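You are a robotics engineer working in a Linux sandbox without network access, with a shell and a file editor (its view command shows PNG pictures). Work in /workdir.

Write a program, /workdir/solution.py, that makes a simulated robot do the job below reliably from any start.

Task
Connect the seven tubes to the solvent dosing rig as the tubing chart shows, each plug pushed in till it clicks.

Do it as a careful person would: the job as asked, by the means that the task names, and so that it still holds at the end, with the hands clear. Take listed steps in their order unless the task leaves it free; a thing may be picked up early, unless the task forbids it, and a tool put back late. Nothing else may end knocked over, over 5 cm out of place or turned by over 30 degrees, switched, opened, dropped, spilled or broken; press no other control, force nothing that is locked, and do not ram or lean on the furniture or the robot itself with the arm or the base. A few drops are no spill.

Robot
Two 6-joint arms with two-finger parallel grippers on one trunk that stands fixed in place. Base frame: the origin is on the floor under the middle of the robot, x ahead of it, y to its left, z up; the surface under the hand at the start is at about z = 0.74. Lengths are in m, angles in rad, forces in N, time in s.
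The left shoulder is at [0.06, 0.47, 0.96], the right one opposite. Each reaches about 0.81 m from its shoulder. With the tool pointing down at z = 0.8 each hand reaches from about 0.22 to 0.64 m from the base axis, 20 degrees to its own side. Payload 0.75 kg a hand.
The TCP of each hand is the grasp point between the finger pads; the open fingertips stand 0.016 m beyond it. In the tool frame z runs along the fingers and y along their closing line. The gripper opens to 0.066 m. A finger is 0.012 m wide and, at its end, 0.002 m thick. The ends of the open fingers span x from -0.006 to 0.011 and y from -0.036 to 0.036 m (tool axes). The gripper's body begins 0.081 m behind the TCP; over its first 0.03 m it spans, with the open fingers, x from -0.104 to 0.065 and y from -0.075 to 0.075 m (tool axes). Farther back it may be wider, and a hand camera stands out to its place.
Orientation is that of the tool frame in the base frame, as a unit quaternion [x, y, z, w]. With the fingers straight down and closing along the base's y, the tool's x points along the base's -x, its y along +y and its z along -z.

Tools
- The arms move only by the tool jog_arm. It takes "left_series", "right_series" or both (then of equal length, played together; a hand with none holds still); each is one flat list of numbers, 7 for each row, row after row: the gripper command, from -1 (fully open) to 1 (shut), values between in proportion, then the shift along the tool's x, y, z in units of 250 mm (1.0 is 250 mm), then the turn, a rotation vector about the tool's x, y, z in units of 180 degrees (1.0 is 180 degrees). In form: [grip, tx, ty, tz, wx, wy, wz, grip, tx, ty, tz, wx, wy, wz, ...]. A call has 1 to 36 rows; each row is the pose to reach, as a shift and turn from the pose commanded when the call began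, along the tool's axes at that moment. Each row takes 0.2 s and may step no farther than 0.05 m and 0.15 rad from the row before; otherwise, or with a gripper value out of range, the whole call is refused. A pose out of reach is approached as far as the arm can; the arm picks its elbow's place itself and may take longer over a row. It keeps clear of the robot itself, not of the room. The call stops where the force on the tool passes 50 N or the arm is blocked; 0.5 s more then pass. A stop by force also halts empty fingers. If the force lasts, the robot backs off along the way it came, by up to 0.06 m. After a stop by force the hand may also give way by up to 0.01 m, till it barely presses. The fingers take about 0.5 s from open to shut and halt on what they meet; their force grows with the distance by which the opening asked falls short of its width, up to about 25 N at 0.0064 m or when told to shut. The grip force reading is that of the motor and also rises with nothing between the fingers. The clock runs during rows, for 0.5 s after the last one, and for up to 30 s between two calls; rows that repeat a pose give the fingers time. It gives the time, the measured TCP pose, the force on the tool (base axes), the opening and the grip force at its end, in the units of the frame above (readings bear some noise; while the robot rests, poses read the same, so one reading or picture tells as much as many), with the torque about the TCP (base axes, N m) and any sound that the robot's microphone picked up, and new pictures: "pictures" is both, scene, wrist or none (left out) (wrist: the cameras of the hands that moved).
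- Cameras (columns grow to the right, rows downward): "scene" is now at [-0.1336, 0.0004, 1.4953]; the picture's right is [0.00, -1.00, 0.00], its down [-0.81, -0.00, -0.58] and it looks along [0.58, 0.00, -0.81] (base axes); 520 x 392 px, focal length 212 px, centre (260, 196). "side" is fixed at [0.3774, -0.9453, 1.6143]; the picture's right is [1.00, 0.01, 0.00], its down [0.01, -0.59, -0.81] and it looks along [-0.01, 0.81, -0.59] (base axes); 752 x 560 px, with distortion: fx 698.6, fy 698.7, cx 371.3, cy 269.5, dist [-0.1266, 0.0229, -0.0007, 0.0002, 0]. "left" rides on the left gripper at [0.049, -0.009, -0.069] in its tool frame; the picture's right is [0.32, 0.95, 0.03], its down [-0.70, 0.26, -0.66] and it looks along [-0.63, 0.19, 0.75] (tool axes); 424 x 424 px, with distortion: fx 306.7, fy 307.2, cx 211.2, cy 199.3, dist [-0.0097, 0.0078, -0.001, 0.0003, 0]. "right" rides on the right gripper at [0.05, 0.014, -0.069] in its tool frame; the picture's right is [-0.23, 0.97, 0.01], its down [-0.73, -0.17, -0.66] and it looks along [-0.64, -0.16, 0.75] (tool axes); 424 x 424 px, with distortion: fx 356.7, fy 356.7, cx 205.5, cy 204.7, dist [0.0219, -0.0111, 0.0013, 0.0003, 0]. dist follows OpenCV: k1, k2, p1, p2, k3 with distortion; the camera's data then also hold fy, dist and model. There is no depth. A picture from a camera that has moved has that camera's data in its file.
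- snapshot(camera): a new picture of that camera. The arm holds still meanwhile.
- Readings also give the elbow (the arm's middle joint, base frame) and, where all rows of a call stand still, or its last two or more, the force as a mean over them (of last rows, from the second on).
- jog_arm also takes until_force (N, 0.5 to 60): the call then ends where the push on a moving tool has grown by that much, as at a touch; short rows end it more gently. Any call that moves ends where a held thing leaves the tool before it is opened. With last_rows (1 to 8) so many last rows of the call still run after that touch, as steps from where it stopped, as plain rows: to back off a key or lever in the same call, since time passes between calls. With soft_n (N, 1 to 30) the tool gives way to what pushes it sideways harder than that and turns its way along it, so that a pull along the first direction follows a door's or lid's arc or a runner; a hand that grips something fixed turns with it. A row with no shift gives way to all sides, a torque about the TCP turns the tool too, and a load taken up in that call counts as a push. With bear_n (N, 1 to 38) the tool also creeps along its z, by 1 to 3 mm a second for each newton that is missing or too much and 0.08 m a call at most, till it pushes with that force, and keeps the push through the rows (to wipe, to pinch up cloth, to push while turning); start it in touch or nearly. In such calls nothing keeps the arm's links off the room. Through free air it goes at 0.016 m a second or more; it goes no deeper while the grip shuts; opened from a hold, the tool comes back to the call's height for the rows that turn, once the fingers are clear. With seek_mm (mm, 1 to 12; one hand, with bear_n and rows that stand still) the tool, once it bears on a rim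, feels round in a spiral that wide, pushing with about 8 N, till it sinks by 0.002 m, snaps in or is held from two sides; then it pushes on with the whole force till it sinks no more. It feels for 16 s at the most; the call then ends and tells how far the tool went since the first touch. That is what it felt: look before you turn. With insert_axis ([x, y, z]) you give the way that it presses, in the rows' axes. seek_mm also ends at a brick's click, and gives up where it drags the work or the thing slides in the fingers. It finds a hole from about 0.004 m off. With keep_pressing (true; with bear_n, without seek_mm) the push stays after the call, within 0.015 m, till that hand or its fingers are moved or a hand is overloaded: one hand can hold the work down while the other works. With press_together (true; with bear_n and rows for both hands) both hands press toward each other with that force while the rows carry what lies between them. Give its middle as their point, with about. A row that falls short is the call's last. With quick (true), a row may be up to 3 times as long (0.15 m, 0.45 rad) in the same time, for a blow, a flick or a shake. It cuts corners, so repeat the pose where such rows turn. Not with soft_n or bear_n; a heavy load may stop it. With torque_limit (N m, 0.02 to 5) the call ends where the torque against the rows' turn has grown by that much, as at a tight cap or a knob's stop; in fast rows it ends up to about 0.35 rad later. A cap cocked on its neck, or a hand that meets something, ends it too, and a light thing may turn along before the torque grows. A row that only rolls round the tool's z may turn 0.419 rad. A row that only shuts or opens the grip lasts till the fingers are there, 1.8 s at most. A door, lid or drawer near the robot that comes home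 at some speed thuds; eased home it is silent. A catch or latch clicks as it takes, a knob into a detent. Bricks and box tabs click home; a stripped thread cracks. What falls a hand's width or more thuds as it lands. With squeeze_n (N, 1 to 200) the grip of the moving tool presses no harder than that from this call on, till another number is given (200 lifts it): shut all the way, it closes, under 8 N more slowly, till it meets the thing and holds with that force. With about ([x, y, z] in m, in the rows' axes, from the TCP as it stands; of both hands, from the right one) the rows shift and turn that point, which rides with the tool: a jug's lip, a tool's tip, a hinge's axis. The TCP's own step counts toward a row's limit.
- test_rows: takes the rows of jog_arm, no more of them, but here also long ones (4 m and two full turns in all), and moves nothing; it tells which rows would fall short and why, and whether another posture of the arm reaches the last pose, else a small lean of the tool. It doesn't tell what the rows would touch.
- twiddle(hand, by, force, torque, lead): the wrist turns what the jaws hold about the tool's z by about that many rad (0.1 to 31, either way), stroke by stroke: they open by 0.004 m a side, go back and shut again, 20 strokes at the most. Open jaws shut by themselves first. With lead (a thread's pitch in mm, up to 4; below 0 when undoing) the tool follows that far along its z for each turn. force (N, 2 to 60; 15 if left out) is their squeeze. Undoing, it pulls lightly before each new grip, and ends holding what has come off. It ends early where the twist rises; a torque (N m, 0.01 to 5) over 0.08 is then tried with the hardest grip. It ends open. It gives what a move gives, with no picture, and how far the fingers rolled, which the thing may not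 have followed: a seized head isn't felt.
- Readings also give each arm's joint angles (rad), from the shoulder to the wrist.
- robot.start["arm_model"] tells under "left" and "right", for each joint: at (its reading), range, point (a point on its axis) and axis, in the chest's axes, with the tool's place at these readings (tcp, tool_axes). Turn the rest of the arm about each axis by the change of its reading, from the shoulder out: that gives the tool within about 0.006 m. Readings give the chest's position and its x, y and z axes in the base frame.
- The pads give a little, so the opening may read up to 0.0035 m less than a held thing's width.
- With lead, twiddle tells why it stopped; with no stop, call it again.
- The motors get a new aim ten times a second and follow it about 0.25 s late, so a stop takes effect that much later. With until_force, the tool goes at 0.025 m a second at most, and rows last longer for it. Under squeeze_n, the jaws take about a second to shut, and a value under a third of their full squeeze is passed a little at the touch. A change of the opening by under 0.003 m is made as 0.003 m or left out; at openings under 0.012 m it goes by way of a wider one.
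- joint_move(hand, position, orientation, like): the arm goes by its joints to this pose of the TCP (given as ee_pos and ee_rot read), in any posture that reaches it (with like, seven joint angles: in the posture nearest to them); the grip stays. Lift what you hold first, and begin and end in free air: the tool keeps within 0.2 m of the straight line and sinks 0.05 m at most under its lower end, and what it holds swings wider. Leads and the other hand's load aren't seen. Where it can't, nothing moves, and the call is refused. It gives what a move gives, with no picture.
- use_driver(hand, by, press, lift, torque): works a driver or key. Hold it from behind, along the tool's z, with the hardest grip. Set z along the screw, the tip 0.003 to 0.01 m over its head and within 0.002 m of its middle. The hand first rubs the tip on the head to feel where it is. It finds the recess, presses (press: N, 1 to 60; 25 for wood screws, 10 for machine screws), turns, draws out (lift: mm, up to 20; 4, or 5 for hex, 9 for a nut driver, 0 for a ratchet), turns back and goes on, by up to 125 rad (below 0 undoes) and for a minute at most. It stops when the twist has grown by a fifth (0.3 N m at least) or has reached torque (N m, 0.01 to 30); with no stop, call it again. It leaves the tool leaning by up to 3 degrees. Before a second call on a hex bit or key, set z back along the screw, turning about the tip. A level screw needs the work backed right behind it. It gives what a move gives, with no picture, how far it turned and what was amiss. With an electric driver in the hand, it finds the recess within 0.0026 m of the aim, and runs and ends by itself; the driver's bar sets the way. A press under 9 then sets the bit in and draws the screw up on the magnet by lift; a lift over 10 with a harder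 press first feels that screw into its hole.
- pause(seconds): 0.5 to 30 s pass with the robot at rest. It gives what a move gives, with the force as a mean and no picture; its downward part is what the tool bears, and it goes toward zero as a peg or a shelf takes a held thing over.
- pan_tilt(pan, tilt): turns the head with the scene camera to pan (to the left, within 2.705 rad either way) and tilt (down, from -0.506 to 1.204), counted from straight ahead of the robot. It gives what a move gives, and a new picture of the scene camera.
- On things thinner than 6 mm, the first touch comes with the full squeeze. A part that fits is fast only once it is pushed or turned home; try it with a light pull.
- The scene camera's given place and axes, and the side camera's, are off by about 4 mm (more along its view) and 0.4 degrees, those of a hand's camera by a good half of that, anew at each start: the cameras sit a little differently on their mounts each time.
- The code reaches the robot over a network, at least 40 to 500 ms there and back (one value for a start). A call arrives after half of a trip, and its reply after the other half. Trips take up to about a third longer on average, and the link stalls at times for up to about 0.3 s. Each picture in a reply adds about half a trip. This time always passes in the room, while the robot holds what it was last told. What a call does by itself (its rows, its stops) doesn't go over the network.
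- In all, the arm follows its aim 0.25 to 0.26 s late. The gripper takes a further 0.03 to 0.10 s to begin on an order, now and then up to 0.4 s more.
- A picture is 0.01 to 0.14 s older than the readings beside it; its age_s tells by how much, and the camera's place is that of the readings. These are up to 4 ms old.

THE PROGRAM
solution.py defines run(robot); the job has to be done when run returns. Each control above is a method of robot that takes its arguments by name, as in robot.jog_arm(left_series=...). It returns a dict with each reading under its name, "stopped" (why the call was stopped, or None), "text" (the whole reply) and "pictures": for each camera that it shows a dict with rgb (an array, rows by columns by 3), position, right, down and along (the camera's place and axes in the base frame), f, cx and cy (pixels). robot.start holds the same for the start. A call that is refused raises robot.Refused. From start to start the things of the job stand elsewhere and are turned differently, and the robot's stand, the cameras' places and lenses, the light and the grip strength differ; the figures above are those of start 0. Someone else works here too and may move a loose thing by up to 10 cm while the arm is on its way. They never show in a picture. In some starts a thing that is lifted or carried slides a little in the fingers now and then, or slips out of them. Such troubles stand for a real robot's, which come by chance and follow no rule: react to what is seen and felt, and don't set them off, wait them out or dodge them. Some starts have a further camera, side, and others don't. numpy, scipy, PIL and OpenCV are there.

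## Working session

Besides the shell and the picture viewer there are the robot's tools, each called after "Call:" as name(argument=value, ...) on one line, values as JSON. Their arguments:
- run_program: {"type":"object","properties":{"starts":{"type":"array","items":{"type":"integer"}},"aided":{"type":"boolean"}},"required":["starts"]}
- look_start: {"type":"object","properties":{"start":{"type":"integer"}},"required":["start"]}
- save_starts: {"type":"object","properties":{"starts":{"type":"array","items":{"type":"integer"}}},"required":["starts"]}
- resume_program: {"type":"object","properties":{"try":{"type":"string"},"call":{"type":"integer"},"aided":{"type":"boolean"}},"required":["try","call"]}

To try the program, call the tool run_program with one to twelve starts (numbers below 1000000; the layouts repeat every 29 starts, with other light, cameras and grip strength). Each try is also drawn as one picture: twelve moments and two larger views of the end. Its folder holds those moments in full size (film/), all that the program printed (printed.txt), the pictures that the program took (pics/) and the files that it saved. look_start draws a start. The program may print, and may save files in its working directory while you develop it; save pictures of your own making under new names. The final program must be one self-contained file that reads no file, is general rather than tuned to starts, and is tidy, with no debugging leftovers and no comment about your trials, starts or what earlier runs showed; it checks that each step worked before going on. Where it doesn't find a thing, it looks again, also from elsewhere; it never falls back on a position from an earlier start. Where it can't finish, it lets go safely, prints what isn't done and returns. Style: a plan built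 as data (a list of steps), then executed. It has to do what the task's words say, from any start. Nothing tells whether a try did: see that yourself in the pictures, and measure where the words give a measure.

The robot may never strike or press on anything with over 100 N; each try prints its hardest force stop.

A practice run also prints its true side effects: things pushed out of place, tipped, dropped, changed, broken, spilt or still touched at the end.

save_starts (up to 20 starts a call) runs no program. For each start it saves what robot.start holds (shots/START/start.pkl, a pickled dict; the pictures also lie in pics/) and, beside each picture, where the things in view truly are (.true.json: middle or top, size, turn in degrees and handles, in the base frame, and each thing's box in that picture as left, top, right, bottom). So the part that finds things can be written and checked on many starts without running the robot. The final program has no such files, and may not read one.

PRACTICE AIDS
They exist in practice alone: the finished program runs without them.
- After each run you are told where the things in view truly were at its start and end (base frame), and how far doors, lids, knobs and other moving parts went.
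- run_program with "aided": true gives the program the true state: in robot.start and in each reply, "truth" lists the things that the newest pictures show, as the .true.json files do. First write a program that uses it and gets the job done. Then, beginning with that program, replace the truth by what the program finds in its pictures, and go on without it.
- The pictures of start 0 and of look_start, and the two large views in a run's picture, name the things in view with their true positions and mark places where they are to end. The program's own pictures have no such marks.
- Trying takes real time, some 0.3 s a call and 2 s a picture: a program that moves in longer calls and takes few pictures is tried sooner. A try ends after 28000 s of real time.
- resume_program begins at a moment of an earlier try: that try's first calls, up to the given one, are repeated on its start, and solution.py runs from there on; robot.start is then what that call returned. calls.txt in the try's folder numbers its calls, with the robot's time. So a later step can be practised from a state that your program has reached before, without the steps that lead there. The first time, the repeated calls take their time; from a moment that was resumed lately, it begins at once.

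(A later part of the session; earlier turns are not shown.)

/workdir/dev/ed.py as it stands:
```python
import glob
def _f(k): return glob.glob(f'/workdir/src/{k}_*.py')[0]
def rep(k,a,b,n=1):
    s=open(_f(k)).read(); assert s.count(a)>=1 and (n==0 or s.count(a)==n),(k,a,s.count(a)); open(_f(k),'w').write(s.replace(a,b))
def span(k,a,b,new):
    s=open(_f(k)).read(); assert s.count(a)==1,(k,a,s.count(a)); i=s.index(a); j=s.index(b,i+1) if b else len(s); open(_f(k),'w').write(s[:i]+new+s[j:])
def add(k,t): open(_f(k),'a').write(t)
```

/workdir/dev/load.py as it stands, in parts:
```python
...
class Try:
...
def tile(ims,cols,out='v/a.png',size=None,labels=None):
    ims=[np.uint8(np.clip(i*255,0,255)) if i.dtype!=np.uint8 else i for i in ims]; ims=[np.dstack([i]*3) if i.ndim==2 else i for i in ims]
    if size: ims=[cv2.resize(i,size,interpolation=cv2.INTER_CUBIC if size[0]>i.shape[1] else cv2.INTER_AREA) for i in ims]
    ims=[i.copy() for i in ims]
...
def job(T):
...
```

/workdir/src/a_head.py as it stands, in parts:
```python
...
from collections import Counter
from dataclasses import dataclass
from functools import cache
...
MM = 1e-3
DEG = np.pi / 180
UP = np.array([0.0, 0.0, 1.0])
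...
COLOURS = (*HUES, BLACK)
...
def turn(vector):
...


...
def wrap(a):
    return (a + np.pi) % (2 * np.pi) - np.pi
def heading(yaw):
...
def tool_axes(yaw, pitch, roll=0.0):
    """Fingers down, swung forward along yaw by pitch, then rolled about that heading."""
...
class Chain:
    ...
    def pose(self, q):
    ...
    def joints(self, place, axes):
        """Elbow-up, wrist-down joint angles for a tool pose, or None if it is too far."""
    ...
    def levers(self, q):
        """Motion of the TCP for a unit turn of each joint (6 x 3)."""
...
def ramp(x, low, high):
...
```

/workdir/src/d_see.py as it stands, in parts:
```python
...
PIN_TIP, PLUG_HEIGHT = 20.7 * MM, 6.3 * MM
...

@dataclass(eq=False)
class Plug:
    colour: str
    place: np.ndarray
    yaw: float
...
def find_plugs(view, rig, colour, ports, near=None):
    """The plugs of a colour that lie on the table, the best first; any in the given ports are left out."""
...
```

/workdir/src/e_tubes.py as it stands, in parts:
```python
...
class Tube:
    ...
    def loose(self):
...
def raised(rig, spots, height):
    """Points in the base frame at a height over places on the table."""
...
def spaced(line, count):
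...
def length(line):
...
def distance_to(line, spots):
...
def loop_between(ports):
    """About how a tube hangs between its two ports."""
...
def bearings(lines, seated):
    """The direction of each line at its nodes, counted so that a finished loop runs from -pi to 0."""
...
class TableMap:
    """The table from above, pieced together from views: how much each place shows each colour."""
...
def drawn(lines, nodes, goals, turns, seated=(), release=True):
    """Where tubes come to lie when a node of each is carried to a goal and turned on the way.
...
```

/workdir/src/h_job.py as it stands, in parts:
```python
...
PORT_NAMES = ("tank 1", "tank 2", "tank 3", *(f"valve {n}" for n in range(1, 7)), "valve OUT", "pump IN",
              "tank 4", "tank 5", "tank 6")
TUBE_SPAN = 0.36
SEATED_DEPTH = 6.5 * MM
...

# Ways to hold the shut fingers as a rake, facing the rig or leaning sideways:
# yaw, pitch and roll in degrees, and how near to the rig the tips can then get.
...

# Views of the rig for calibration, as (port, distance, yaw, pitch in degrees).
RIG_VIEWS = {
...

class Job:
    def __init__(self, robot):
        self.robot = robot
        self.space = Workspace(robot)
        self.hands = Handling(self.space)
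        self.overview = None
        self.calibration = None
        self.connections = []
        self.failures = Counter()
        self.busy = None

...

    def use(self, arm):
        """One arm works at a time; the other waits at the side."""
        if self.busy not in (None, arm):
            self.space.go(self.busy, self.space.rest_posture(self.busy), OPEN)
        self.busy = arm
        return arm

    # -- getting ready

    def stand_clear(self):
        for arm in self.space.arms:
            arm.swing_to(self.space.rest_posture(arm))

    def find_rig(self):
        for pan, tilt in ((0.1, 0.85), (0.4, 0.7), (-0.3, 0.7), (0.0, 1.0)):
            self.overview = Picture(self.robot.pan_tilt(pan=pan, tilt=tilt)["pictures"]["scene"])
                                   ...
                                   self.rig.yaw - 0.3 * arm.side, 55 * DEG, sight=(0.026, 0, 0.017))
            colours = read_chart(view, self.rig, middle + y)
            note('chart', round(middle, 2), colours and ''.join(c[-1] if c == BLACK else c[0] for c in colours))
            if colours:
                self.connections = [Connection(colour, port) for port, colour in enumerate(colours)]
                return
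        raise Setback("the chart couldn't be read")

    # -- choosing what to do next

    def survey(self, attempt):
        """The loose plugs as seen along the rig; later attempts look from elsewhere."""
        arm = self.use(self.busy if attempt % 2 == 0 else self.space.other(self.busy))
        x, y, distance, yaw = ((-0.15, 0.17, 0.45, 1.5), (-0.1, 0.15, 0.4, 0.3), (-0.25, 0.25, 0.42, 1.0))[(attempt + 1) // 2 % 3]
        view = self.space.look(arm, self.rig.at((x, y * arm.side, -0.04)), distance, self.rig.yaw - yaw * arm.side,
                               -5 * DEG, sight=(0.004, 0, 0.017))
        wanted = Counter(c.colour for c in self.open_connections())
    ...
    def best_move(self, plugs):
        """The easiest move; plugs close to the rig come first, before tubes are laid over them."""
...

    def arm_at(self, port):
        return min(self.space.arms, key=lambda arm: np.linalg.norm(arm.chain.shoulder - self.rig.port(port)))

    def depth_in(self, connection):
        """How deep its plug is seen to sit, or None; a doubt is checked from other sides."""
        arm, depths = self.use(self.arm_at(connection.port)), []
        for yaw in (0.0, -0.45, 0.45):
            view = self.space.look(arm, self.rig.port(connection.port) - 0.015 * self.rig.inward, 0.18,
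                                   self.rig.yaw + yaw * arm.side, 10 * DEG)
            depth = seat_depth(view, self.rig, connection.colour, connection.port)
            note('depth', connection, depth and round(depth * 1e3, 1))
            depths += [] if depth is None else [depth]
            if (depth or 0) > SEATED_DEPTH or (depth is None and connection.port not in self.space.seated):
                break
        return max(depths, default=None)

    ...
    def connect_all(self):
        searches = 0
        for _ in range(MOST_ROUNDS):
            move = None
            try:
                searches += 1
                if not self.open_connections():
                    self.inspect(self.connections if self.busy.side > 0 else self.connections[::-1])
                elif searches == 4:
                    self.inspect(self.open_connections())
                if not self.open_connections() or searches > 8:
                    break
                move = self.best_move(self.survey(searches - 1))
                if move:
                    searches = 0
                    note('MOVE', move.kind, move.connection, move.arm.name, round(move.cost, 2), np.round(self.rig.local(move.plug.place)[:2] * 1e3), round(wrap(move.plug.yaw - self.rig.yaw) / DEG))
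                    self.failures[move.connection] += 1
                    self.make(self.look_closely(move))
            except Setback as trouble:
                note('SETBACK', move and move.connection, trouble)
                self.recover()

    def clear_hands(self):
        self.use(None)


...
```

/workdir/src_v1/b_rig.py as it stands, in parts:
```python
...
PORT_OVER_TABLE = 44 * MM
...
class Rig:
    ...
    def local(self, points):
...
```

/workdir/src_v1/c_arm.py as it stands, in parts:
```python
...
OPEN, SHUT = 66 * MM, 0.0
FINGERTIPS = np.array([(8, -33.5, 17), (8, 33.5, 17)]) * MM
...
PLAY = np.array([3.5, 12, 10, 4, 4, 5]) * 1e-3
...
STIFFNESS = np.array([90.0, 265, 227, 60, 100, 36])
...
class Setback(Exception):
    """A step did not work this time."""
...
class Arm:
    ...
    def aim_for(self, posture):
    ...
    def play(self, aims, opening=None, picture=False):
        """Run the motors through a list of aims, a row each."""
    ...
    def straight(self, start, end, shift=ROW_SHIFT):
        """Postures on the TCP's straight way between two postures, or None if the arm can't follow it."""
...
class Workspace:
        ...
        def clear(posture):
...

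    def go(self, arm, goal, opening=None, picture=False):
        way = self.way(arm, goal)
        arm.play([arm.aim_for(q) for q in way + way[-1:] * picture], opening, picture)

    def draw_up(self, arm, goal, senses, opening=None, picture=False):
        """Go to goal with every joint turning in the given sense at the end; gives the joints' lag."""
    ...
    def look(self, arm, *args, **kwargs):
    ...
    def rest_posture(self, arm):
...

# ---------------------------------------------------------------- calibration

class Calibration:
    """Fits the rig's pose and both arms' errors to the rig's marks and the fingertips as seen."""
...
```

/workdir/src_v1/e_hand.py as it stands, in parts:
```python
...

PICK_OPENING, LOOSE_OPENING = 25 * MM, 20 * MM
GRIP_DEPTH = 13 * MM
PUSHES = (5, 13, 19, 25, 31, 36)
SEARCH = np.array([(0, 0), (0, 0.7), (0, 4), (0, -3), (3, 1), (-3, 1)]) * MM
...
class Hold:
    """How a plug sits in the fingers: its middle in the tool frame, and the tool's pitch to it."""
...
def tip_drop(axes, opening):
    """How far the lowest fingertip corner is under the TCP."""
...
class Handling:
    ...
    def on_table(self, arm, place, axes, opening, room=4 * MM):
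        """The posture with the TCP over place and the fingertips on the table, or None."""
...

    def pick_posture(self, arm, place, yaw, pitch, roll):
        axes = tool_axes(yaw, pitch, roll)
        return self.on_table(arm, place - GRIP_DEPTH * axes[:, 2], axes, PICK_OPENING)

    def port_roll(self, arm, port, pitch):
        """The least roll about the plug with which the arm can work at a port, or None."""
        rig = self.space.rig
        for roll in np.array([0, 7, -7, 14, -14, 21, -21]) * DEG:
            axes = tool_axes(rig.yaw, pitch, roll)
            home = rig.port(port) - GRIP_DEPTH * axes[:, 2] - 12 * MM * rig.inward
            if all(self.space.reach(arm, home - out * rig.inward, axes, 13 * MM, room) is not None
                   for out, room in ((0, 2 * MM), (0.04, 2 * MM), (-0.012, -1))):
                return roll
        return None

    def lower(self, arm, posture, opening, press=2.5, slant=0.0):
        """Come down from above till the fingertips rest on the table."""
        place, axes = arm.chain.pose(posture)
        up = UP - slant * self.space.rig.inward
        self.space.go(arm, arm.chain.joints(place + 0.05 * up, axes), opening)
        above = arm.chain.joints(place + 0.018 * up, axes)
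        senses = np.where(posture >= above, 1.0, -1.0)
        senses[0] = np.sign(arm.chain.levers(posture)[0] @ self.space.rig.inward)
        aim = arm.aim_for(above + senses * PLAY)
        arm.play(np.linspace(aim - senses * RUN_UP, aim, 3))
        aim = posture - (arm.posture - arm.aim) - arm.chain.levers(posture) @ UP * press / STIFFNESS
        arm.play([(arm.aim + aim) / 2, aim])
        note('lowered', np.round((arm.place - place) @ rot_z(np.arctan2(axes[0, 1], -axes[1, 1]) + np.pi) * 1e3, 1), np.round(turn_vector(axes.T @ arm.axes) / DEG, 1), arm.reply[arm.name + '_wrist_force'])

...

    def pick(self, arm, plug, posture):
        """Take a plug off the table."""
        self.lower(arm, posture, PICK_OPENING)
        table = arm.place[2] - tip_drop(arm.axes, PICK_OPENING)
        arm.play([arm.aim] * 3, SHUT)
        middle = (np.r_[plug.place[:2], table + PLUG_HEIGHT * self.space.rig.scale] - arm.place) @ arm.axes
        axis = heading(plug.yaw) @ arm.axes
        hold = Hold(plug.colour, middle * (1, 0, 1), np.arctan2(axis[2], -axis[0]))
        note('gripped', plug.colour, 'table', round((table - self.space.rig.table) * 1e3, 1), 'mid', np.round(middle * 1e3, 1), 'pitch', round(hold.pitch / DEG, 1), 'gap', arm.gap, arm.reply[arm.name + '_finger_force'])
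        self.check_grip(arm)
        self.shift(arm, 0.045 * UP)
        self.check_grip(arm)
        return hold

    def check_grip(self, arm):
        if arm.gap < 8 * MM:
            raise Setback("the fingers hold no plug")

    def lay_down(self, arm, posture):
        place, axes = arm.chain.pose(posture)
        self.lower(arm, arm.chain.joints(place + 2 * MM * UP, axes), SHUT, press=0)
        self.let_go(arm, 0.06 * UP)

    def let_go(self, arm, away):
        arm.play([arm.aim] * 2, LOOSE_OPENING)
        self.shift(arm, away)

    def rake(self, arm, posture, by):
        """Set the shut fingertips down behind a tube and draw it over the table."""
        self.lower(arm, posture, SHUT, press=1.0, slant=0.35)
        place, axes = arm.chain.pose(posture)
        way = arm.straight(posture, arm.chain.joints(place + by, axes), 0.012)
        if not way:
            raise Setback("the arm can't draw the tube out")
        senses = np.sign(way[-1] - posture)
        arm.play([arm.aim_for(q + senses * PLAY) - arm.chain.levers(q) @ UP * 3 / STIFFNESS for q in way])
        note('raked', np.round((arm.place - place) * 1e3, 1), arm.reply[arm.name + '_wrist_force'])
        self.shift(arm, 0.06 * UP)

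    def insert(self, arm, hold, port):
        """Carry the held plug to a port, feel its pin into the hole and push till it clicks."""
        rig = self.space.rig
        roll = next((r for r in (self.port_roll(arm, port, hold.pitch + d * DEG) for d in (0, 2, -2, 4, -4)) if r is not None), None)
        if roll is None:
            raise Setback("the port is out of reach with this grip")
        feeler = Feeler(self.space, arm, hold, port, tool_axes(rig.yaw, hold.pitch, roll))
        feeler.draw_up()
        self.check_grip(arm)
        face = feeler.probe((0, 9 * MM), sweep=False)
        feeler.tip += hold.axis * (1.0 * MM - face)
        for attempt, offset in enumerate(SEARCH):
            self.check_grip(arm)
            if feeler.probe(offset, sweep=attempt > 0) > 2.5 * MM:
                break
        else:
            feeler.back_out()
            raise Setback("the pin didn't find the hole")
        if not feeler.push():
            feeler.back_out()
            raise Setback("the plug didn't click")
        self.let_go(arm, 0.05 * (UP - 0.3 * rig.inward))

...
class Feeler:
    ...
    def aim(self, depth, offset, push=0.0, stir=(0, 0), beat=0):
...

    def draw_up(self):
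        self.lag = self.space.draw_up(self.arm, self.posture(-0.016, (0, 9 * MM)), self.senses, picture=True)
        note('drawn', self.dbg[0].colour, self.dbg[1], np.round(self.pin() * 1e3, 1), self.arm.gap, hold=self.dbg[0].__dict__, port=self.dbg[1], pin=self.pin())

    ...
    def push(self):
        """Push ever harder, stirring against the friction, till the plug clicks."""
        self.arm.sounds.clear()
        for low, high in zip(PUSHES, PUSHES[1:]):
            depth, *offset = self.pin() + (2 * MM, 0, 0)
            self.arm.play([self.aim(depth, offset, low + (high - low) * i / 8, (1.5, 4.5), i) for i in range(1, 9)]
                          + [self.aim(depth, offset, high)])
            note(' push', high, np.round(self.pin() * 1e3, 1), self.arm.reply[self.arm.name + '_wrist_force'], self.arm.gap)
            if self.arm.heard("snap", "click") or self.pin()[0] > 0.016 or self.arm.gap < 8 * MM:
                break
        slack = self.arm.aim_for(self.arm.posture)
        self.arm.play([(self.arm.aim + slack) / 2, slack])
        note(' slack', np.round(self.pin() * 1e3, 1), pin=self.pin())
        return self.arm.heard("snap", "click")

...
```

View /workdir/v/a.png

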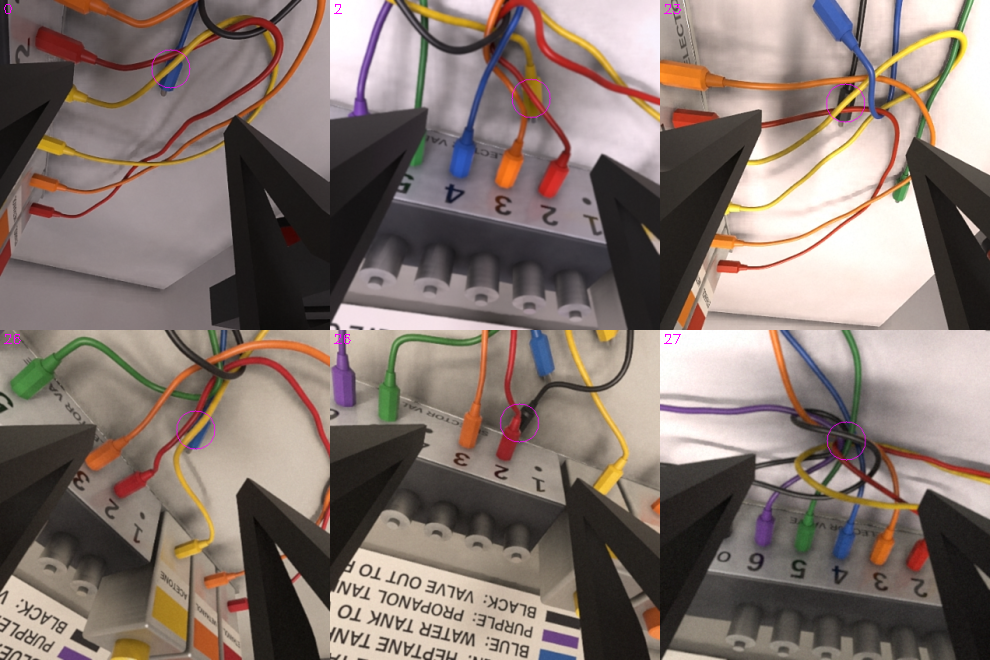

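```bash
cd /workdir; cat > src/g_plan.py <<'E'


# ------------------------------------------------------------------- planning
# A plug that is lifted out from under a connected tube hooks it and pulls it taut.
# So the order of the tubes is planned, and some are first drawn out of the way.
# Costs are in rough units of trouble: 1 is a move that will probably go wrong.

LEFT_LIMIT, RIGHT_LIMIT = 0.53, -0.44
DRAGS = np.add.outer([-0.14, -0.09, -0.045, 0, 0.045, 0.1],
                     1j * np.array([-0.3, -0.24, -0.18, -0.12, -0.06, 0, 0.06, 0.12, 0.18, 0.24, 0.3])).ravel()
DRAG_COST, OUT_OF_REACH = 0.2, 3.0

# Ways to hold the shut fingers as a rake, facing the rig or leaning sideways:
# yaw, pitch and roll in degrees, and how near to the rig the tips can then get.
RAKES = ([(yaw, pitch, roll, 13 * MM) for pitch, yaw, roll in product((30, 38, 45), (0, 20, -20), (0, 12, -12))]
         + [(side * yaw, pitch, -side * roll, 3 * MM)
            for pitch, roll, yaw, side in product((5, 15, 25, -10), (33, 39, 43), (90, 80), (1, -1))])


@dataclass
class Move:
    """Insert the plug at a node of a tube, or drag or rake that node by a shift and a turn."""
    kind: str
    tube: Tube
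    node: int
    shift: complex = 0
    turn: float = 0
    arm: Arm = None
    posture: np.ndarray = None
    goal: np.ndarray = None

    @property
    def spot(self):
        return self.tube.line[self.node]


def cornering(spots, yaws):
    """Whether the hand would meet the rig if it took what lies there: 0 to 1."""
    room = np.abs(spots - 1j * np.clip(spots.imag, -0.38, 0.38)) - 0.045 * abs(np.sin(yaws)) - 0.03 * (np.cos(yaws) < -0.3)
    return ramp(room, 0.04, 0.02)


def awkwardness(lines, end, seated, edge):
    """Cost of taking the plug at this end for its place and heading alone."""
    yaws = bearings(lines, seated)[:, end] + np.pi * (end == 0)
    return (cornering(lines[:, end], yaws) + ramp(abs(yaws), 125 * DEG, 170 * DEG)
            + 0.4 * ramp(lines[:, end].real - edge, 0.045, 0.015) + 2 * ramp(lines.real.min(1) - edge, 0.008, -0.005)
            + ramp(np.maximum(lines[:, end].imag - LEFT_LIMIT, RIGHT_LIMIT - lines[:, end].imag), 0, 0.05))


def snagging(lines, starts, goals, other, fast):
    """Cost of carrying a point of each line from start to goal, over another tube that may lie across it."""
    points, along = spaced(other, 40), np.linspace(0, TUBE_LENGTH, 40)
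    nodes = np.c_[lines, (lines[:, 1:] + lines[:, :-1]) / 2]
    starts, goals = starts[:, None], np.broadcast_to(goals, starts.shape)[:, None]
    way = np.sign((goals - starts).imag)
    haul = way * (goals - points).imag
    hooked = (ramp(np.abs(nodes[..., None] - points).min(1), 0.028 if fast else 0.014, 0.009)
              * ramp(way * (points - starts).imag, -0.035 if fast else -0.01, -0.005) * ramp(haul, 0, 0.04))
    near = np.abs(starts - points).min(1)
    if not fast:
        return (hooked * (0.05 + haul)).max(1) + 0.25 * ramp(near, 0.018, 0.008)
    taut = np.maximum(abs(goals - other[0]) - along, abs(goals - other[-1]) - along[::-1])
    return (hooked * (5 * haul + 1.5 * ramp(taut, -0.06, 0))).max(1) + 0.6 * ramp(near, 0.032, 0.01)


class Options:
    """The ways to deal with one tube: as it lies (the first), or after a drag or a rake; from either end."""

    def __init__(self, planner, tube):
        self.planner, self.tube = planner, tube
        self.moves, self.efforts, self.own, self.among = [], np.zeros(0), None, None
        self.weigh([Move("insert", tube, 0)], tube.line[None], np.zeros(1))

    def add_drags(self):
        tube, planner = self.tube, self.planner
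        yaws = bearings(tube.line, tube.seated)
        nodes = [n for n in range(NODES) if all(abs(n - end) > 3 for end in tube.seated)]
        moves = [Move("rake", tube, n, -np.clip(0.1 + tube.line[n].real, 0.05, 0.085)) for n in nodes
                 if n not in ENDS and tube.line[n].real > -0.085]
        for node, shift in product(nodes, DRAGS):
            goal, level = tube.line[node] + shift, np.clip(-np.pi / 2 - yaws[node], -1.5, 1.5)
            pushed = max(abs(end - node) * abs(shift.imag) * ((tube.line[end] - goal).imag * shift.imag + shift.imag ** 2 > 0)
                         for end in tube.loose)
            if ((node in tube.plugs or node not in ENDS) and cornering(tube.line[node] - 0.01, yaws[node] % np.pi - np.pi * (yaws[node] % np.pi > np.pi / 2)) < 1
                    and planner.edge + 0.06 < goal.real < -0.09 and RIGHT_LIMIT < goal.imag < LEFT_LIMIT and pushed < 0.62):
                moves += [Move("drag", tube, node, shift, turn) for turn in ([level] if abs(level) < 0.5 else [level, 0])]
        if not moves:
            return
        nodes, shifts, turns = (np.array([getattr(move, name) for move in moves]) for name in ("node", "shift", "turn"))
        spots, before = tube.line[nodes], np.tile(tube.line, (len(moves), 1))
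        lines = drawn(before, nodes, spots + shifts, turns, tube.seated)
        efforts = (DRAG_COST + 0.08 * planner.drags[tube.colour] + 0.3 * abs(shifts) + planner.misgiving(tube, spots)
                   + 4 * abs(lines[np.arange(len(moves)), nodes] - spots - shifts) + 0.05 * ~np.isin(nodes, ENDS))
        pinch = np.array([0.2 if move.kind == "rake" else 0.4 if move.node in ENDS else 1.2 for move in moves])
        for other in planner.others(tube):
            efforts += pinch * (1 + len(other.seated)) * ramp(distance_to(other.line, spots), 0.02, 0.009)
            efforts += snagging(before, spots, spots + shifts, other.line, not other.loose)
        for end in tube.seated:
            efforts += 5 * ramp(abs(spots + shifts - tube.line[end]) - abs(nodes - end) * TUBE_LENGTH / (NODES - 1), -0.04, -0.01)
        self.weigh(self.moves[:1] + moves, np.r_[[tube.line], lines], np.r_[0, efforts])

    def weigh(self, moves, lines, efforts):
        """Costs by option and first end: its own, and those due to each other tube while loose and once connected."""
        tube, planner = self.tube, self.planner
        self.moves = moves
        self.own = np.repeat(efforts[:, None], len(tube.loose), axis=1)
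        self.among = {other: np.zeros((2, *self.own.shape)) for other in planner.others(tube)}
        for column, first in enumerate(tube.loose):
            steps = [(lines, first, tube.seated)]
            if not tube.seated:
                turns = -bearings(lines, [])[:, first] - np.pi * (first == 0)
                after = drawn(lines, np.full(len(lines), first), SEATS[tube.ports[first]], turns, release=False)
                steps.append((after, NODES - 1 - first, [first]))
                self.own[:, column] += 0.3 * (abs(lines[:, first] - SEATS[tube.ports[first]]))
            for state, end, seated in steps:
                cost = awkwardness(state, end, seated, planner.edge)
                if end == first:
                    cost[0] = 0.2 * cost[0] + planner.misgiving(tube, state[0, end]) + OUT_OF_REACH * (not planner.insertion(tube, end))
                self.own[:, column] += cost
                for other, costs in self.among.items():
                    for fast, line in enumerate((other.line, loop_between(other.ports) if other.loose else other.line)):
                        costs[fast, :, column] += snagging(state, state[:, end], SEATS[tube.ports[end]] - 0.03, line, fast)

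    def best(self, waiting):
        """Cost, option and first end while the tubes in waiting are still loose, and what the option saves."""
        costs = self.own + sum(costs[int(other not in waiting)] for other, costs in self.among.items())
        option, column = np.unravel_index(costs.argmin(), costs.shape)
        return costs[option, column], option, self.tube.loose[column], costs[0].min() - costs.min()


class Planner:
    def __init__(self, hands):
        self.hands = hands
        self.tubes, self.edge = [], None
        self.drags = Counter()
        self.tried = []

    def others(self, tube):
        return [other for other in self.tubes if other is not tube]

    def remember(self, move):
        self.tried.append((move.tube.colour, move.spot))
        self.drags[move.tube.colour] += move.kind != "insert"

    def misgiving(self, tube, spots):
        """Cost of trying again where this tube has been tried and still lies."""
        return sum(0.5 * ramp(abs(spots - spot), 0.018, 0.008) for colour, spot in self.tried if colour == tube.colour)

    def insertion(self, tube, end):
        return end in tube.plugs and self.work_out(Move("insert", tube, end))

    def work_out(self, move, place=None, yaw=None):
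        """The move with an arm and its postures, or None; place and yaw give its node as seen from near."""
        rig, tube, plug = self.hands.space.rig, move.tube, move.tube.plugs.get(move.node)
        if place is None:
            place = plug.place if plug else raised(rig, move.spot, 2 * MM)
            yaw = plug.yaw if plug else rig.yaw + bearings(tube.line, [])[move.node]
        shift = rig.axes @ (move.shift.real, move.shift.imag, 0) * rig.scale
        if move.kind == "insert":
            way = self.hands.way_to_insert(place, yaw, tube.ports[move.node], move.arm)
        elif move.kind == "drag":
            way = self.hands.way_to_drag(place, yaw, shift, move.turn, PICK_OPENING if plug else TUBE_OPENING)
        else:
            way = self.hands.way_to_rake(place, shift)
        return way and Move(move.kind, tube, move.node, move.shift, move.turn, *way)

    def next_move(self, tubes, edge):
        self.tubes, self.edge = tubes, edge
        options = {tube: Options(self, tube) for tube in tubes if tube.loose}
        if max((step[1] for step in self.best_order(options)), default=0) > DRAG_COST + 0.1:
            for choices in options.values():
                choices.add_drags()
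        while options:
            steps = self.best_order(options)
            tube, _, option, end, _ = max(steps, key=lambda step: step[4])
            move = self.work_out(options[tube].moves[option]) if option else self.insertion(tube, end)
            if move:
                note('plan', ' '.join(f"{s[0].colour[:3]}{'*' * bool(s[2])}{s[3]}:{s[1]:.2f}" for s in steps))
                return move
            if option:
                options[tube].own[option] = np.inf
            else:
                del options[tube]
        return None

    @staticmethod
    def best_order(options):
        """The cheapest order as steps (tube, cost, option, first end, saving); a tube once begun comes first."""
        @cache
        def rest(waiting):
            orders = []
            for tube in (tube for tube in options if tube in waiting):
                later = waiting - {tube}
                step, (cost, steps) = (tube, *options[tube].best(later)), rest(later)
                orders.append((cost + step[1] + 0.5 * sum(len(other.seated) for other in later), [step, *steps]))
            return min(orders, key=lambda order: order[0], default=(0, []))

        return rest(frozenset(options))[1]
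E
python3 - <<'E'
exec(open('dev/ed.py').read())
s=open('src/g_plan.py').read(); i=s.index('# Ways to hold the shut'); j=s.index('\n\n@dataclass\nclass Move'); R=s[i:j]
open('src/g_plan.py','w').write(s[:i-1]+s[j:])
rep('f',"PICK_OPENING, LOOSE_OPENING = 25 * MM, 20 * MM","PICK_OPENING, LOOSE_OPENING, TUBE_OPENING = 25 * MM, 20 * MM, 16 * MM")
rep('f',"\n\n@dataclass\nclass Hold","\n"+R+"\n\n@dataclass\nclass Hold")
span('f',"    def pick_posture","    def port_roll",'''    def pick_posture(self, arm, place, yaw, pitch, roll, opening=PICK_OPENING):
        axes = tool_axes(yaw, pitch, roll)
        return self.on_table(arm, place - GRIP_DEPTH * axes[:, 2], axes, opening, room=7 * MM)

''')
rep('f',"    def lower(self",'''    def nearest_first(self, place):
        return sorted(self.space.arms, key=lambda arm: np.linalg.norm(arm.chain.shoulder - place))

    def way_to_insert(self, place, yaw, port, favourite=None):
        """Arm and posture that best pick a plug so that it can go on into its port, or None."""
        ways = []
        for arm, pitch in product(self.space.arms, np.array([30, 25, 35, 40, 45]) * DEG):
            port_roll = self.port_roll(arm, port, pitch)
            for roll in np.array([0, 8, -8, 15, -15]) * DEG if port_roll is not None else ():
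                posture = self.pick_posture(arm, place, yaw, pitch, roll)
                if posture is not None:
                    stretch = np.linalg.norm(arm.chain.shoulder - self.space.rig.port(port))
                    cost = abs(pitch - 30 * DEG) + abs(port_roll) + 3 * abs(roll) + stretch + 0.1 * (arm is not favourite)
                    ways.append((cost, (arm, posture)))
                    break
        return min(ways, key=lambda way: way[0], default=(0, None))[1]

    def way_to_drag(self, place, yaw, shift, twist, opening):
        """Arm and postures to take what lies at place and lay it down shifted and turned, or None."""
        for roll, pitch, arm, flip in product(np.array([0, 9, -9]) * DEG, np.array([12, 0, 25, 38]) * DEG,
                                              self.nearest_first(place + shift / 2), (0, np.pi)):
            posture = self.pick_posture(arm, place, yaw + flip, pitch, roll, opening)
            if posture is not None:
                goal = self.pick_posture(arm, place + shift, yaw + flip + twist, pitch, 0, opening)
                if goal is not None and abs(goal[5] - posture[5]) < 2.8:
                    return arm, posture, goal
        return None

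    def way_to_rake(self, place, shift):
        """Arm and postures to set the shut fingertips behind the tube at place and shift them, or None."""
        rig = self.space.rig
        gap = max(-rig.local(place)[0], 5 * MM)
        for (yaw, pitch, roll, nearest), arm in product(RAKES, self.nearest_first(place)):
            axes = tool_axes(rig.yaw + yaw * DEG, pitch * DEG, roll * DEG)
            behind = place + min(0.011, gap - nearest) * rig.inward - axes @ FINGERTIPS.mean(0)
            posture = self.on_table(arm, behind, axes, SHUT, room=0) if gap > 1.4 * nearest else None
            goal = None if posture is None else self.on_table(arm, place + shift - axes @ FINGERTIPS.mean(0), axes, SHUT)
            if goal is not None:
                return arm, posture, goal
        return None

    def lower(self''')
span('f',"    def pick(self","    def insert(self",'''    def pick(self, arm, plug, posture):
        """Take a plug off the table."""
        self.lower(arm, posture, PICK_OPENING)
        table = arm.place[2] - tip_drop(arm.axes, PICK_OPENING)
        arm.play([arm.aim] * 3, SHUT)
        middle = (np.r_[plug.place[:2], table + PLUG_HEIGHT * self.space.rig.scale] - arm.place) @ arm.axes
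        axis = heading(plug.yaw) @ arm.axes
        hold = Hold(plug.colour, middle * (1, 0, 1), np.arctan2(axis[2], -axis[0]))
        note('gripped', plug.colour, 'table', round((table - self.space.rig.table) * 1e3, 1), 'mid', np.round(middle * 1e3, 1), 'pitch', round(hold.pitch / DEG, 1), 'gap', arm.gap, arm.reply[arm.name + '_finger_force'])
        self.check_grip(arm)
        self.shift(arm, CARRY_HEIGHT * UP)
        self.check_grip(arm)
        return hold

    def check_grip(self, arm):
        if arm.gap < 8 * MM:
            raise Setback("the fingers hold no plug")

    def drag(self, arm, posture, goal, opening):
        """Take a plug or a bit of tube, carry it low over the table and lay it down."""
        self.lower(arm, posture, opening)
        arm.play([arm.aim] * 3, SHUT)
        note('pinched', arm.gap, round((arm.place[2] - tip_drop(arm.axes, arm.gap) - self.space.rig.table) * 1e3, 1))
        if arm.gap < 0.8 * MM:
            raise Setback("the fingers missed the tube")
        self.shift(arm, 0.03 * UP)
        self.lay_down(arm, goal, 0.03)

    def lay_down(self, arm, posture, height):
        place, axes = arm.chain.pose(posture)
        self.space.go(arm, arm.chain.joints(place + height * UP, axes), slow=True)
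        arm.play([arm.aim_for(arm.chain.joints(place + rise * UP, axes)) for rise in np.linspace(height, -4 * MM, 4)[1:]])
        self.let_go(arm, 0.07 * UP)

    def let_go(self, arm, away):
        arm.play([arm.aim] * 2, LOOSE_OPENING)
        self.shift(arm, away)

    def rake(self, arm, posture, goal):
        """Set the shut fingertips down behind a tube and draw it over the table."""
        self.lower(arm, posture, SHUT, press=1.0, slant=0.35)
        way = arm.straight(posture, goal, 0.012)
        if not way:
            raise Setback("the arm can't draw the tube out")
        senses = np.sign(goal - posture)
        arm.play([arm.aim_for(q + senses * PLAY) - arm.chain.levers(q) @ UP * 3 / STIFFNESS for q in way])
        note('raked', np.round((arm.place - arm.chain.pose(posture)[0]) * 1e3, 1), arm.reply[arm.name + '_wrist_force'])
        self.shift(arm, 0.07 * UP)

''')
rep('f',"GRIP_DEPTH = 13 * MM\n","GRIP_DEPTH, CARRY_HEIGHT = 13 * MM, 0.07\n")
rep('f','''    def draw_up(self):
''','''    def draw_up(self):
        self.space.go(self.arm, self.posture(-0.025, (0, CARRY_HEIGHT - PORT_OVER_TABLE + PLUG_HEIGHT)), slow=True)
''')
span('f',"            self.arm.play([self.aim(depth, offset, low","            note(' push'",'''            aims = [self.aim(depth, offset, low + (high - low) * i / 8, (1.5, 4.5), i) for i in range(1, 9)]
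            with suppress(Setback):
                self.arm.play(aims + [self.aim(depth, offset, high)])
''')
rep('a',"from dataclasses","from contextlib import suppress\nfrom dataclasses")
rep('c','''    def go(self, arm, goal, opening=None, picture=False):
        way = self.way(arm, goal)
''','''    def go(self, arm, goal, opening=None, picture=False, slow=False):
        way = self.way(arm, goal)
        if slow:
            way = [q for a, b in zip([arm.intended] + way, way) for q in ((a + b) / 2, b)]
''')
# job
span('h','TUBE_SPAN = 0.36','# Views of the rig','''SEATED_DEPTH = 6.0 * MM
MOST_ROUNDS = 60

''')
span('h','@dataclass\nclass Move','class Job','')
rep('h',"        self.failures = Counter()\n","        self.planner = Planner(self.hands)\n")
span('h','    # -- choosing what','    def arm_at','''    # -- seeing how the tubes lie

    def survey(self, attempt):
        """The tubes as seen along the rig from both sides, and the table's edge; each attempt looks from elsewhere."""
        rig, views = self.rig, []
        x, turned = ((-0.15, 0), (-0.11, 0.3), (-0.19, -0.3))[attempt % 3]
        for arm in (self.busy, self.space.other(self.busy)):
            target = raised(rig, complex(x, 0.035 + 0.285 * arm.side), 0)
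            views.append(self.space.look(arm, target, 0.47, rig.yaw - (1.5 - turned) * arm.side, -22 * DEG, sight=(-0.02, 0, 0.017)))
        table = TableMap(rig, views)
        tubes = [table.tube(colour, self.port_colours, self.space.seated) for colour in COLOURS]
        unseen = [tube.line[end] for tube in tubes if tube for end in tube.loose if end not in tube.plugs]
        for spot in unseen[:2]:
            with suppress(Setback):
                target = raised(rig, spot, 0)
                arm = self.use(self.hands.nearest_first(target)[0])
                views.append(self.space.look(arm, target, 0.3, rig.yaw - 0.5 * arm.side, -5 * DEG, sight=(0.012, 0, 0.017)))
        if unseen:
            table = TableMap(rig, views)
            tubes = [table.tube(colour, self.port_colours, self.space.seated) for colour in COLOURS]
        note('survey', attempt, len(views), ' '.join(f"{t.colour[:3]}{round(length(t.line) * 100)}{'?' * (len(t.loose) - len(t.plugs))}" for t in tubes if t), round(table.edge, 3), lines={t.colour: t.line for t in tubes if t}, seated=self.space.seated, views=len(views))
        return [tube for tube in tubes if tube], table.edge

    def look_closely(self, move):
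        """The move worked out anew from a close look at its node, and the plug seen there if it is an end."""
        arm, rig, tube = self.use(move.arm), self.rig, move.tube
        across = arm.chain.pose(move.posture)[1][:, 1]
        yaw = rig.yaw if move.kind == "rake" else np.arctan2(-across[0], across[1])
        target = raised(rig, move.spot, PLUG_HEIGHT)
        view = self.space.look(arm, target, 0.19, yaw, 5 * DEG, sight=(0.016, 0, 0.017))
        if move.node in ENDS:
            plug = next(iter(find_plugs(view, rig, tube.colour, tube.ports.values(), near=target)), None)
            seen = plug and (plug.place, plug.yaw)
        else:
            plug, seen = None, find_stretch(view, rig, tube.colour, move.spot)
        if not seen:
            raise Setback("the tube isn't where it was seen")
        note('close', tube.colour, np.round((seen[0] - target) * 1e3, 1), plug and round(wrap(plug.yaw - tube.plugs[move.node].yaw) / DEG), 'match', plug and round(plug.match, 2), 'crowd', round(sum(ramp(distance_to(o.line, move.spot), 0.018, 0.008) for o in self.planner.others(tube)), 2), place=seen[0], yaw=seen[1])
        move = self.planner.work_out(move, *seen)
        if not move:
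            raise Setback("the tube can't be taken as it lies")
        return move, plug

    # -- doing it

    def make(self, move, plug):
        arm = self.use(move.arm)
        if move.kind == "rake":
            self.hands.rake(arm, move.posture, move.goal)
        elif move.kind == "drag":
            self.hands.drag(arm, move.posture, move.goal, PICK_OPENING if plug else TUBE_OPENING)
        else:
            port = move.tube.ports[move.node]
            self.hands.insert(arm, self.hands.pick(arm, plug, move.posture), port)
            self.space.seated.add(port)

    def put_aside(self, tube, end):
        """Lay a held plug down where it lies free and its tube has no urge to spring away."""
        arm, rig = self.busy, self.rig
        goals, yaws = map(np.ravel, np.meshgrid(np.add.outer(np.arange(-0.24, -0.1, 0.04), 1j * np.arange(-0.42, 0.5, 0.04)),
                                                np.array([-90, -50, 0, 50, 90]) * DEG))
        loops = np.tile(loop_between(tube.ports), (len(goals), 1))
        lines = drawn(loops, np.full(len(goals), end), goals, yaws, tube.seated)
        seat = SEATS[tube.ports[end]]
        costs = awkwardness(lines, end, tube.seated, self.planner.edge) + 6 * abs(lines[:, end] - goals) + 0.5 * abs(goals - seat)
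        costs += sum(0.6 * ramp(distance_to(other.line, lines[:, end]), 0.04, 0.01) for other in self.planner.others(tube))
        costs += sum(5 * ramp(abs(goals - tube.line[node]), TUBE_LENGTH - 0.07, TUBE_LENGTH - 0.03) for node in tube.seated)
        for i, pitch in product(np.argsort(costs)[:80], np.array([30, 20, 40]) * DEG):
            posture = self.hands.pick_posture(arm, raised(rig, goals[i], 0), rig.yaw + yaws[i], pitch, 0)
            if posture is not None:
                note('aside', np.round(goals[i], 2), round(yaws[i] / DEG), round(costs[i], 2))
                self.hands.lay_down(arm, posture, CARRY_HEIGHT)
                return

    def recover(self, move=None):
        """Lay down whatever the working hand holds and lift it clear."""
        arm = self.busy
        if move and move.kind == "insert" and arm.opening == SHUT and arm.gap > 8 * MM:
            with suppress(Setback):
                self.put_aside(move.tube, move.node)
        if arm.opening == SHUT and arm.gap > 0.8 * MM:
            with suppress(Setback):
                self.hands.shift(arm, -max(0.0, self.rig.local(arm.place)[0] + 0.11) * self.rig.inward)
                self.hands.shift(arm, (self.rig.table + 6 * MM + tip_drop(arm.axes, LOOSE_OPENING) - arm.place[2]) * UP)
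        for _ in range(3):
            if arm.opening == SHUT or arm.place[2] < self.rig.table + 0.06:
                with suppress(Setback):
                    self.hands.let_go(arm, 0.07 * UP)

''')
span('h','    def arm_at','    def depth_in','')
rep('h',"self.arm_at(connection.port)","self.hands.nearest_first(self.rig.port(connection.port))[0]")
span('h',"                move = self.best_move(","    def clear_hands",'''                move = self.planner.next_move(*self.survey(searches - 1))
                if move:
                    searches = 0
                    note('MOVE', move.kind, move.tube.colour, 'tube to', PORT_NAMES[move.tube.ports[ENDS[move.node > 7]]], move.arm.name, move.node, np.round(move.spot, 3), np.round(move.shift, 2), round(move.turn / DEG), spot=move.spot, shift=move.shift)
                    self.planner.remember(move)
                    self.make(*self.look_closely(move))
            except Setback as trouble:
                note('SETBACK', move and move.tube.colour, trouble)
                self.recover(move)

''')
span('h','        """One arm works','    # -- getting ready','''        """One arm works at a time; the other waits at the side."""
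        self.space.rest(self.space.other(arm))
        self.busy = arm
        return arm

''')
rep('h',"        self.use(None)\n","        for arm in self.space.arms:\n            self.space.rest(arm)\n")
rep('c','''

# ---------------------------------------------------------------- calib''','''
    def rest(self, arm):
        if np.abs(arm.intended - self.rest_posture(arm)).max() > 0.05:
            self.go(arm, self.rest_posture(arm), OPEN)


# ---------------------------------------------------------------- calib''')
E
cat > /tmp/p.py <<'E'
exec(open('/workdir/dev/load.py').read())
def note(*a,**k):
    global last; last=' '.join(map(str,a))
RGB=dict(red=(255,0,0),orange=(255,128,0),yellow=(220,200,0),green=(0,160,0),blue=(0,90,255),purple=(170,0,255),black=(0,0,0))
def draw(tubes):
    im=np.full((120,400,3),255,np.uint8)
    for t in tubes:
        p=np.c_[(0.6-t.line.imag)/0.003,(0.02-t.line.real)/0.003]; cv2.polylines(im,[np.int32(p*8)],False,RGB[t.colour],1,cv2.LINE_AA,3)
        for e in ENDS: cv2.circle(im,tuple(int(x) for x in p[e]),3,RGB[t.colour],-1)
    return im
ims=[]
for s in map(int,sys.argv[1:]):
    T=Try(f'011_start{s}'); J=job(T); t0=time.time(); M=TableMap(T.rig,[T.view(23)]); tubes=[M.tube(c,J.port_colours,set()) for c in COLOURS]; print('==',s,round(time.time()-t0,1),[(t.colour[:3],len(t.plugs)) for t in tubes if len(t.plugs)<2])
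    def sync():
        for t in tubes: t.plugs={e:Plug(t.colour,raised(T.rig,t.line[e],PLUG_HEIGHT),T.rig.yaw+bearings(t.line,t.seated)[e]+np.pi*(e==0),1,None) for e in t.loose}
    ims.append(draw(tubes)); n=0; out=[]
    for r in range(30):
        sync(); t0=time.time(); m=J.planner.next_move(tubes,M.edge)
        if not m: break
        t=m.tube
        if m.kind=='insert':
            if n==0: ims.append(draw(tubes)); out.append('\n'+last+'\n')
            n+=1; t.line=drawn(t.line[None],np.array([m.node]),SEATS[t.ports[m.node]],np.array([-bearings(t.line,t.seated)[m.node]-np.pi*(m.node==0)]),t.seated,release=False)[0]; t.seated=sorted(t.seated+[m.node]); T.sp.seated.add(t.ports[m.node])
            if n==6: ims.append(draw(tubes))
            out.append(f'{t.colour[:3]}{m.node}{m.arm.name[0]}')
        else:
            t.line=drawn(t.line[None],np.array([m.node]),m.spot+m.shift,np.array([m.turn]),t.seated)[0]
            out.append(f'[{m.kind} {t.colour[:3]}{m.node}{m.arm.name[0]} {m.shift:.2f} {time.time()-t0:.0f}s]')
    ims.append(draw(tubes)); print(*out)
tile(ims,4)
E
time python3 /tmp/p.py 0 2 4 6 15 23 26 27
```

```text
== 0 1.9 [('pur', 1)]Traceback (most recent call last):
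  File "/tmp/p.py", line 18, in <module>
    sync(); t0=time.time(); m=J.planner.next_move(tubes,M.edge)
                              ~~~~~~~~~~~~~~~~~~~^^^^^^^^^^^^^^
  File "/workdir/src/g_plan.py", line 164, in next_move
    options = {tube: Options(self, tube) for tube in tubes if tube.loose}
                     ~~~~~~~^^^^^^^^^^^^
  File "/workdir/src/g_plan.py", line 67, in __init__
    self.weigh([Move("insert", tube, 0)], tube.line[None], np.zeros(1))
    ~~~~~~~~~~^^^^^^^^^^^^^^^^^^^^^^^^^^^^^^^^^^^^^^^^^^^^^^^^^^^^^^^^^
  File "/workdir/src/g_plan.py", line 113, in weigh
    cost[0] = 0.2 * cost[0] + planner.misgiving(tube, state[0, end]) + OUT_OF_REACH * (not planner.insertion(tube, end))
                                                                                           ~~~~~~~~~~~~~~~~~^^^^^^^^^^^
  File "/workdir/src/g_plan.py", line 145, in insertion
    return end in tube.plugs and self.work_out(Move("insert", tube, end))
                                 ~~~~~~~~~~~~~^^^^^^^^^^^^^^^^^^^^^^^^^^^
  File "/workdir/src/g_plan.py", line 153, in work_out
    shift = rig.axes @ (move.shift.real, move.shift.imag, 0) * rig.scale
            ^^^^^^^^
AttributeError: 'NoneType' object has no attribute 'axes'

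real	0m2.620s
user	0m2.664s
sys	0m0.144s
```

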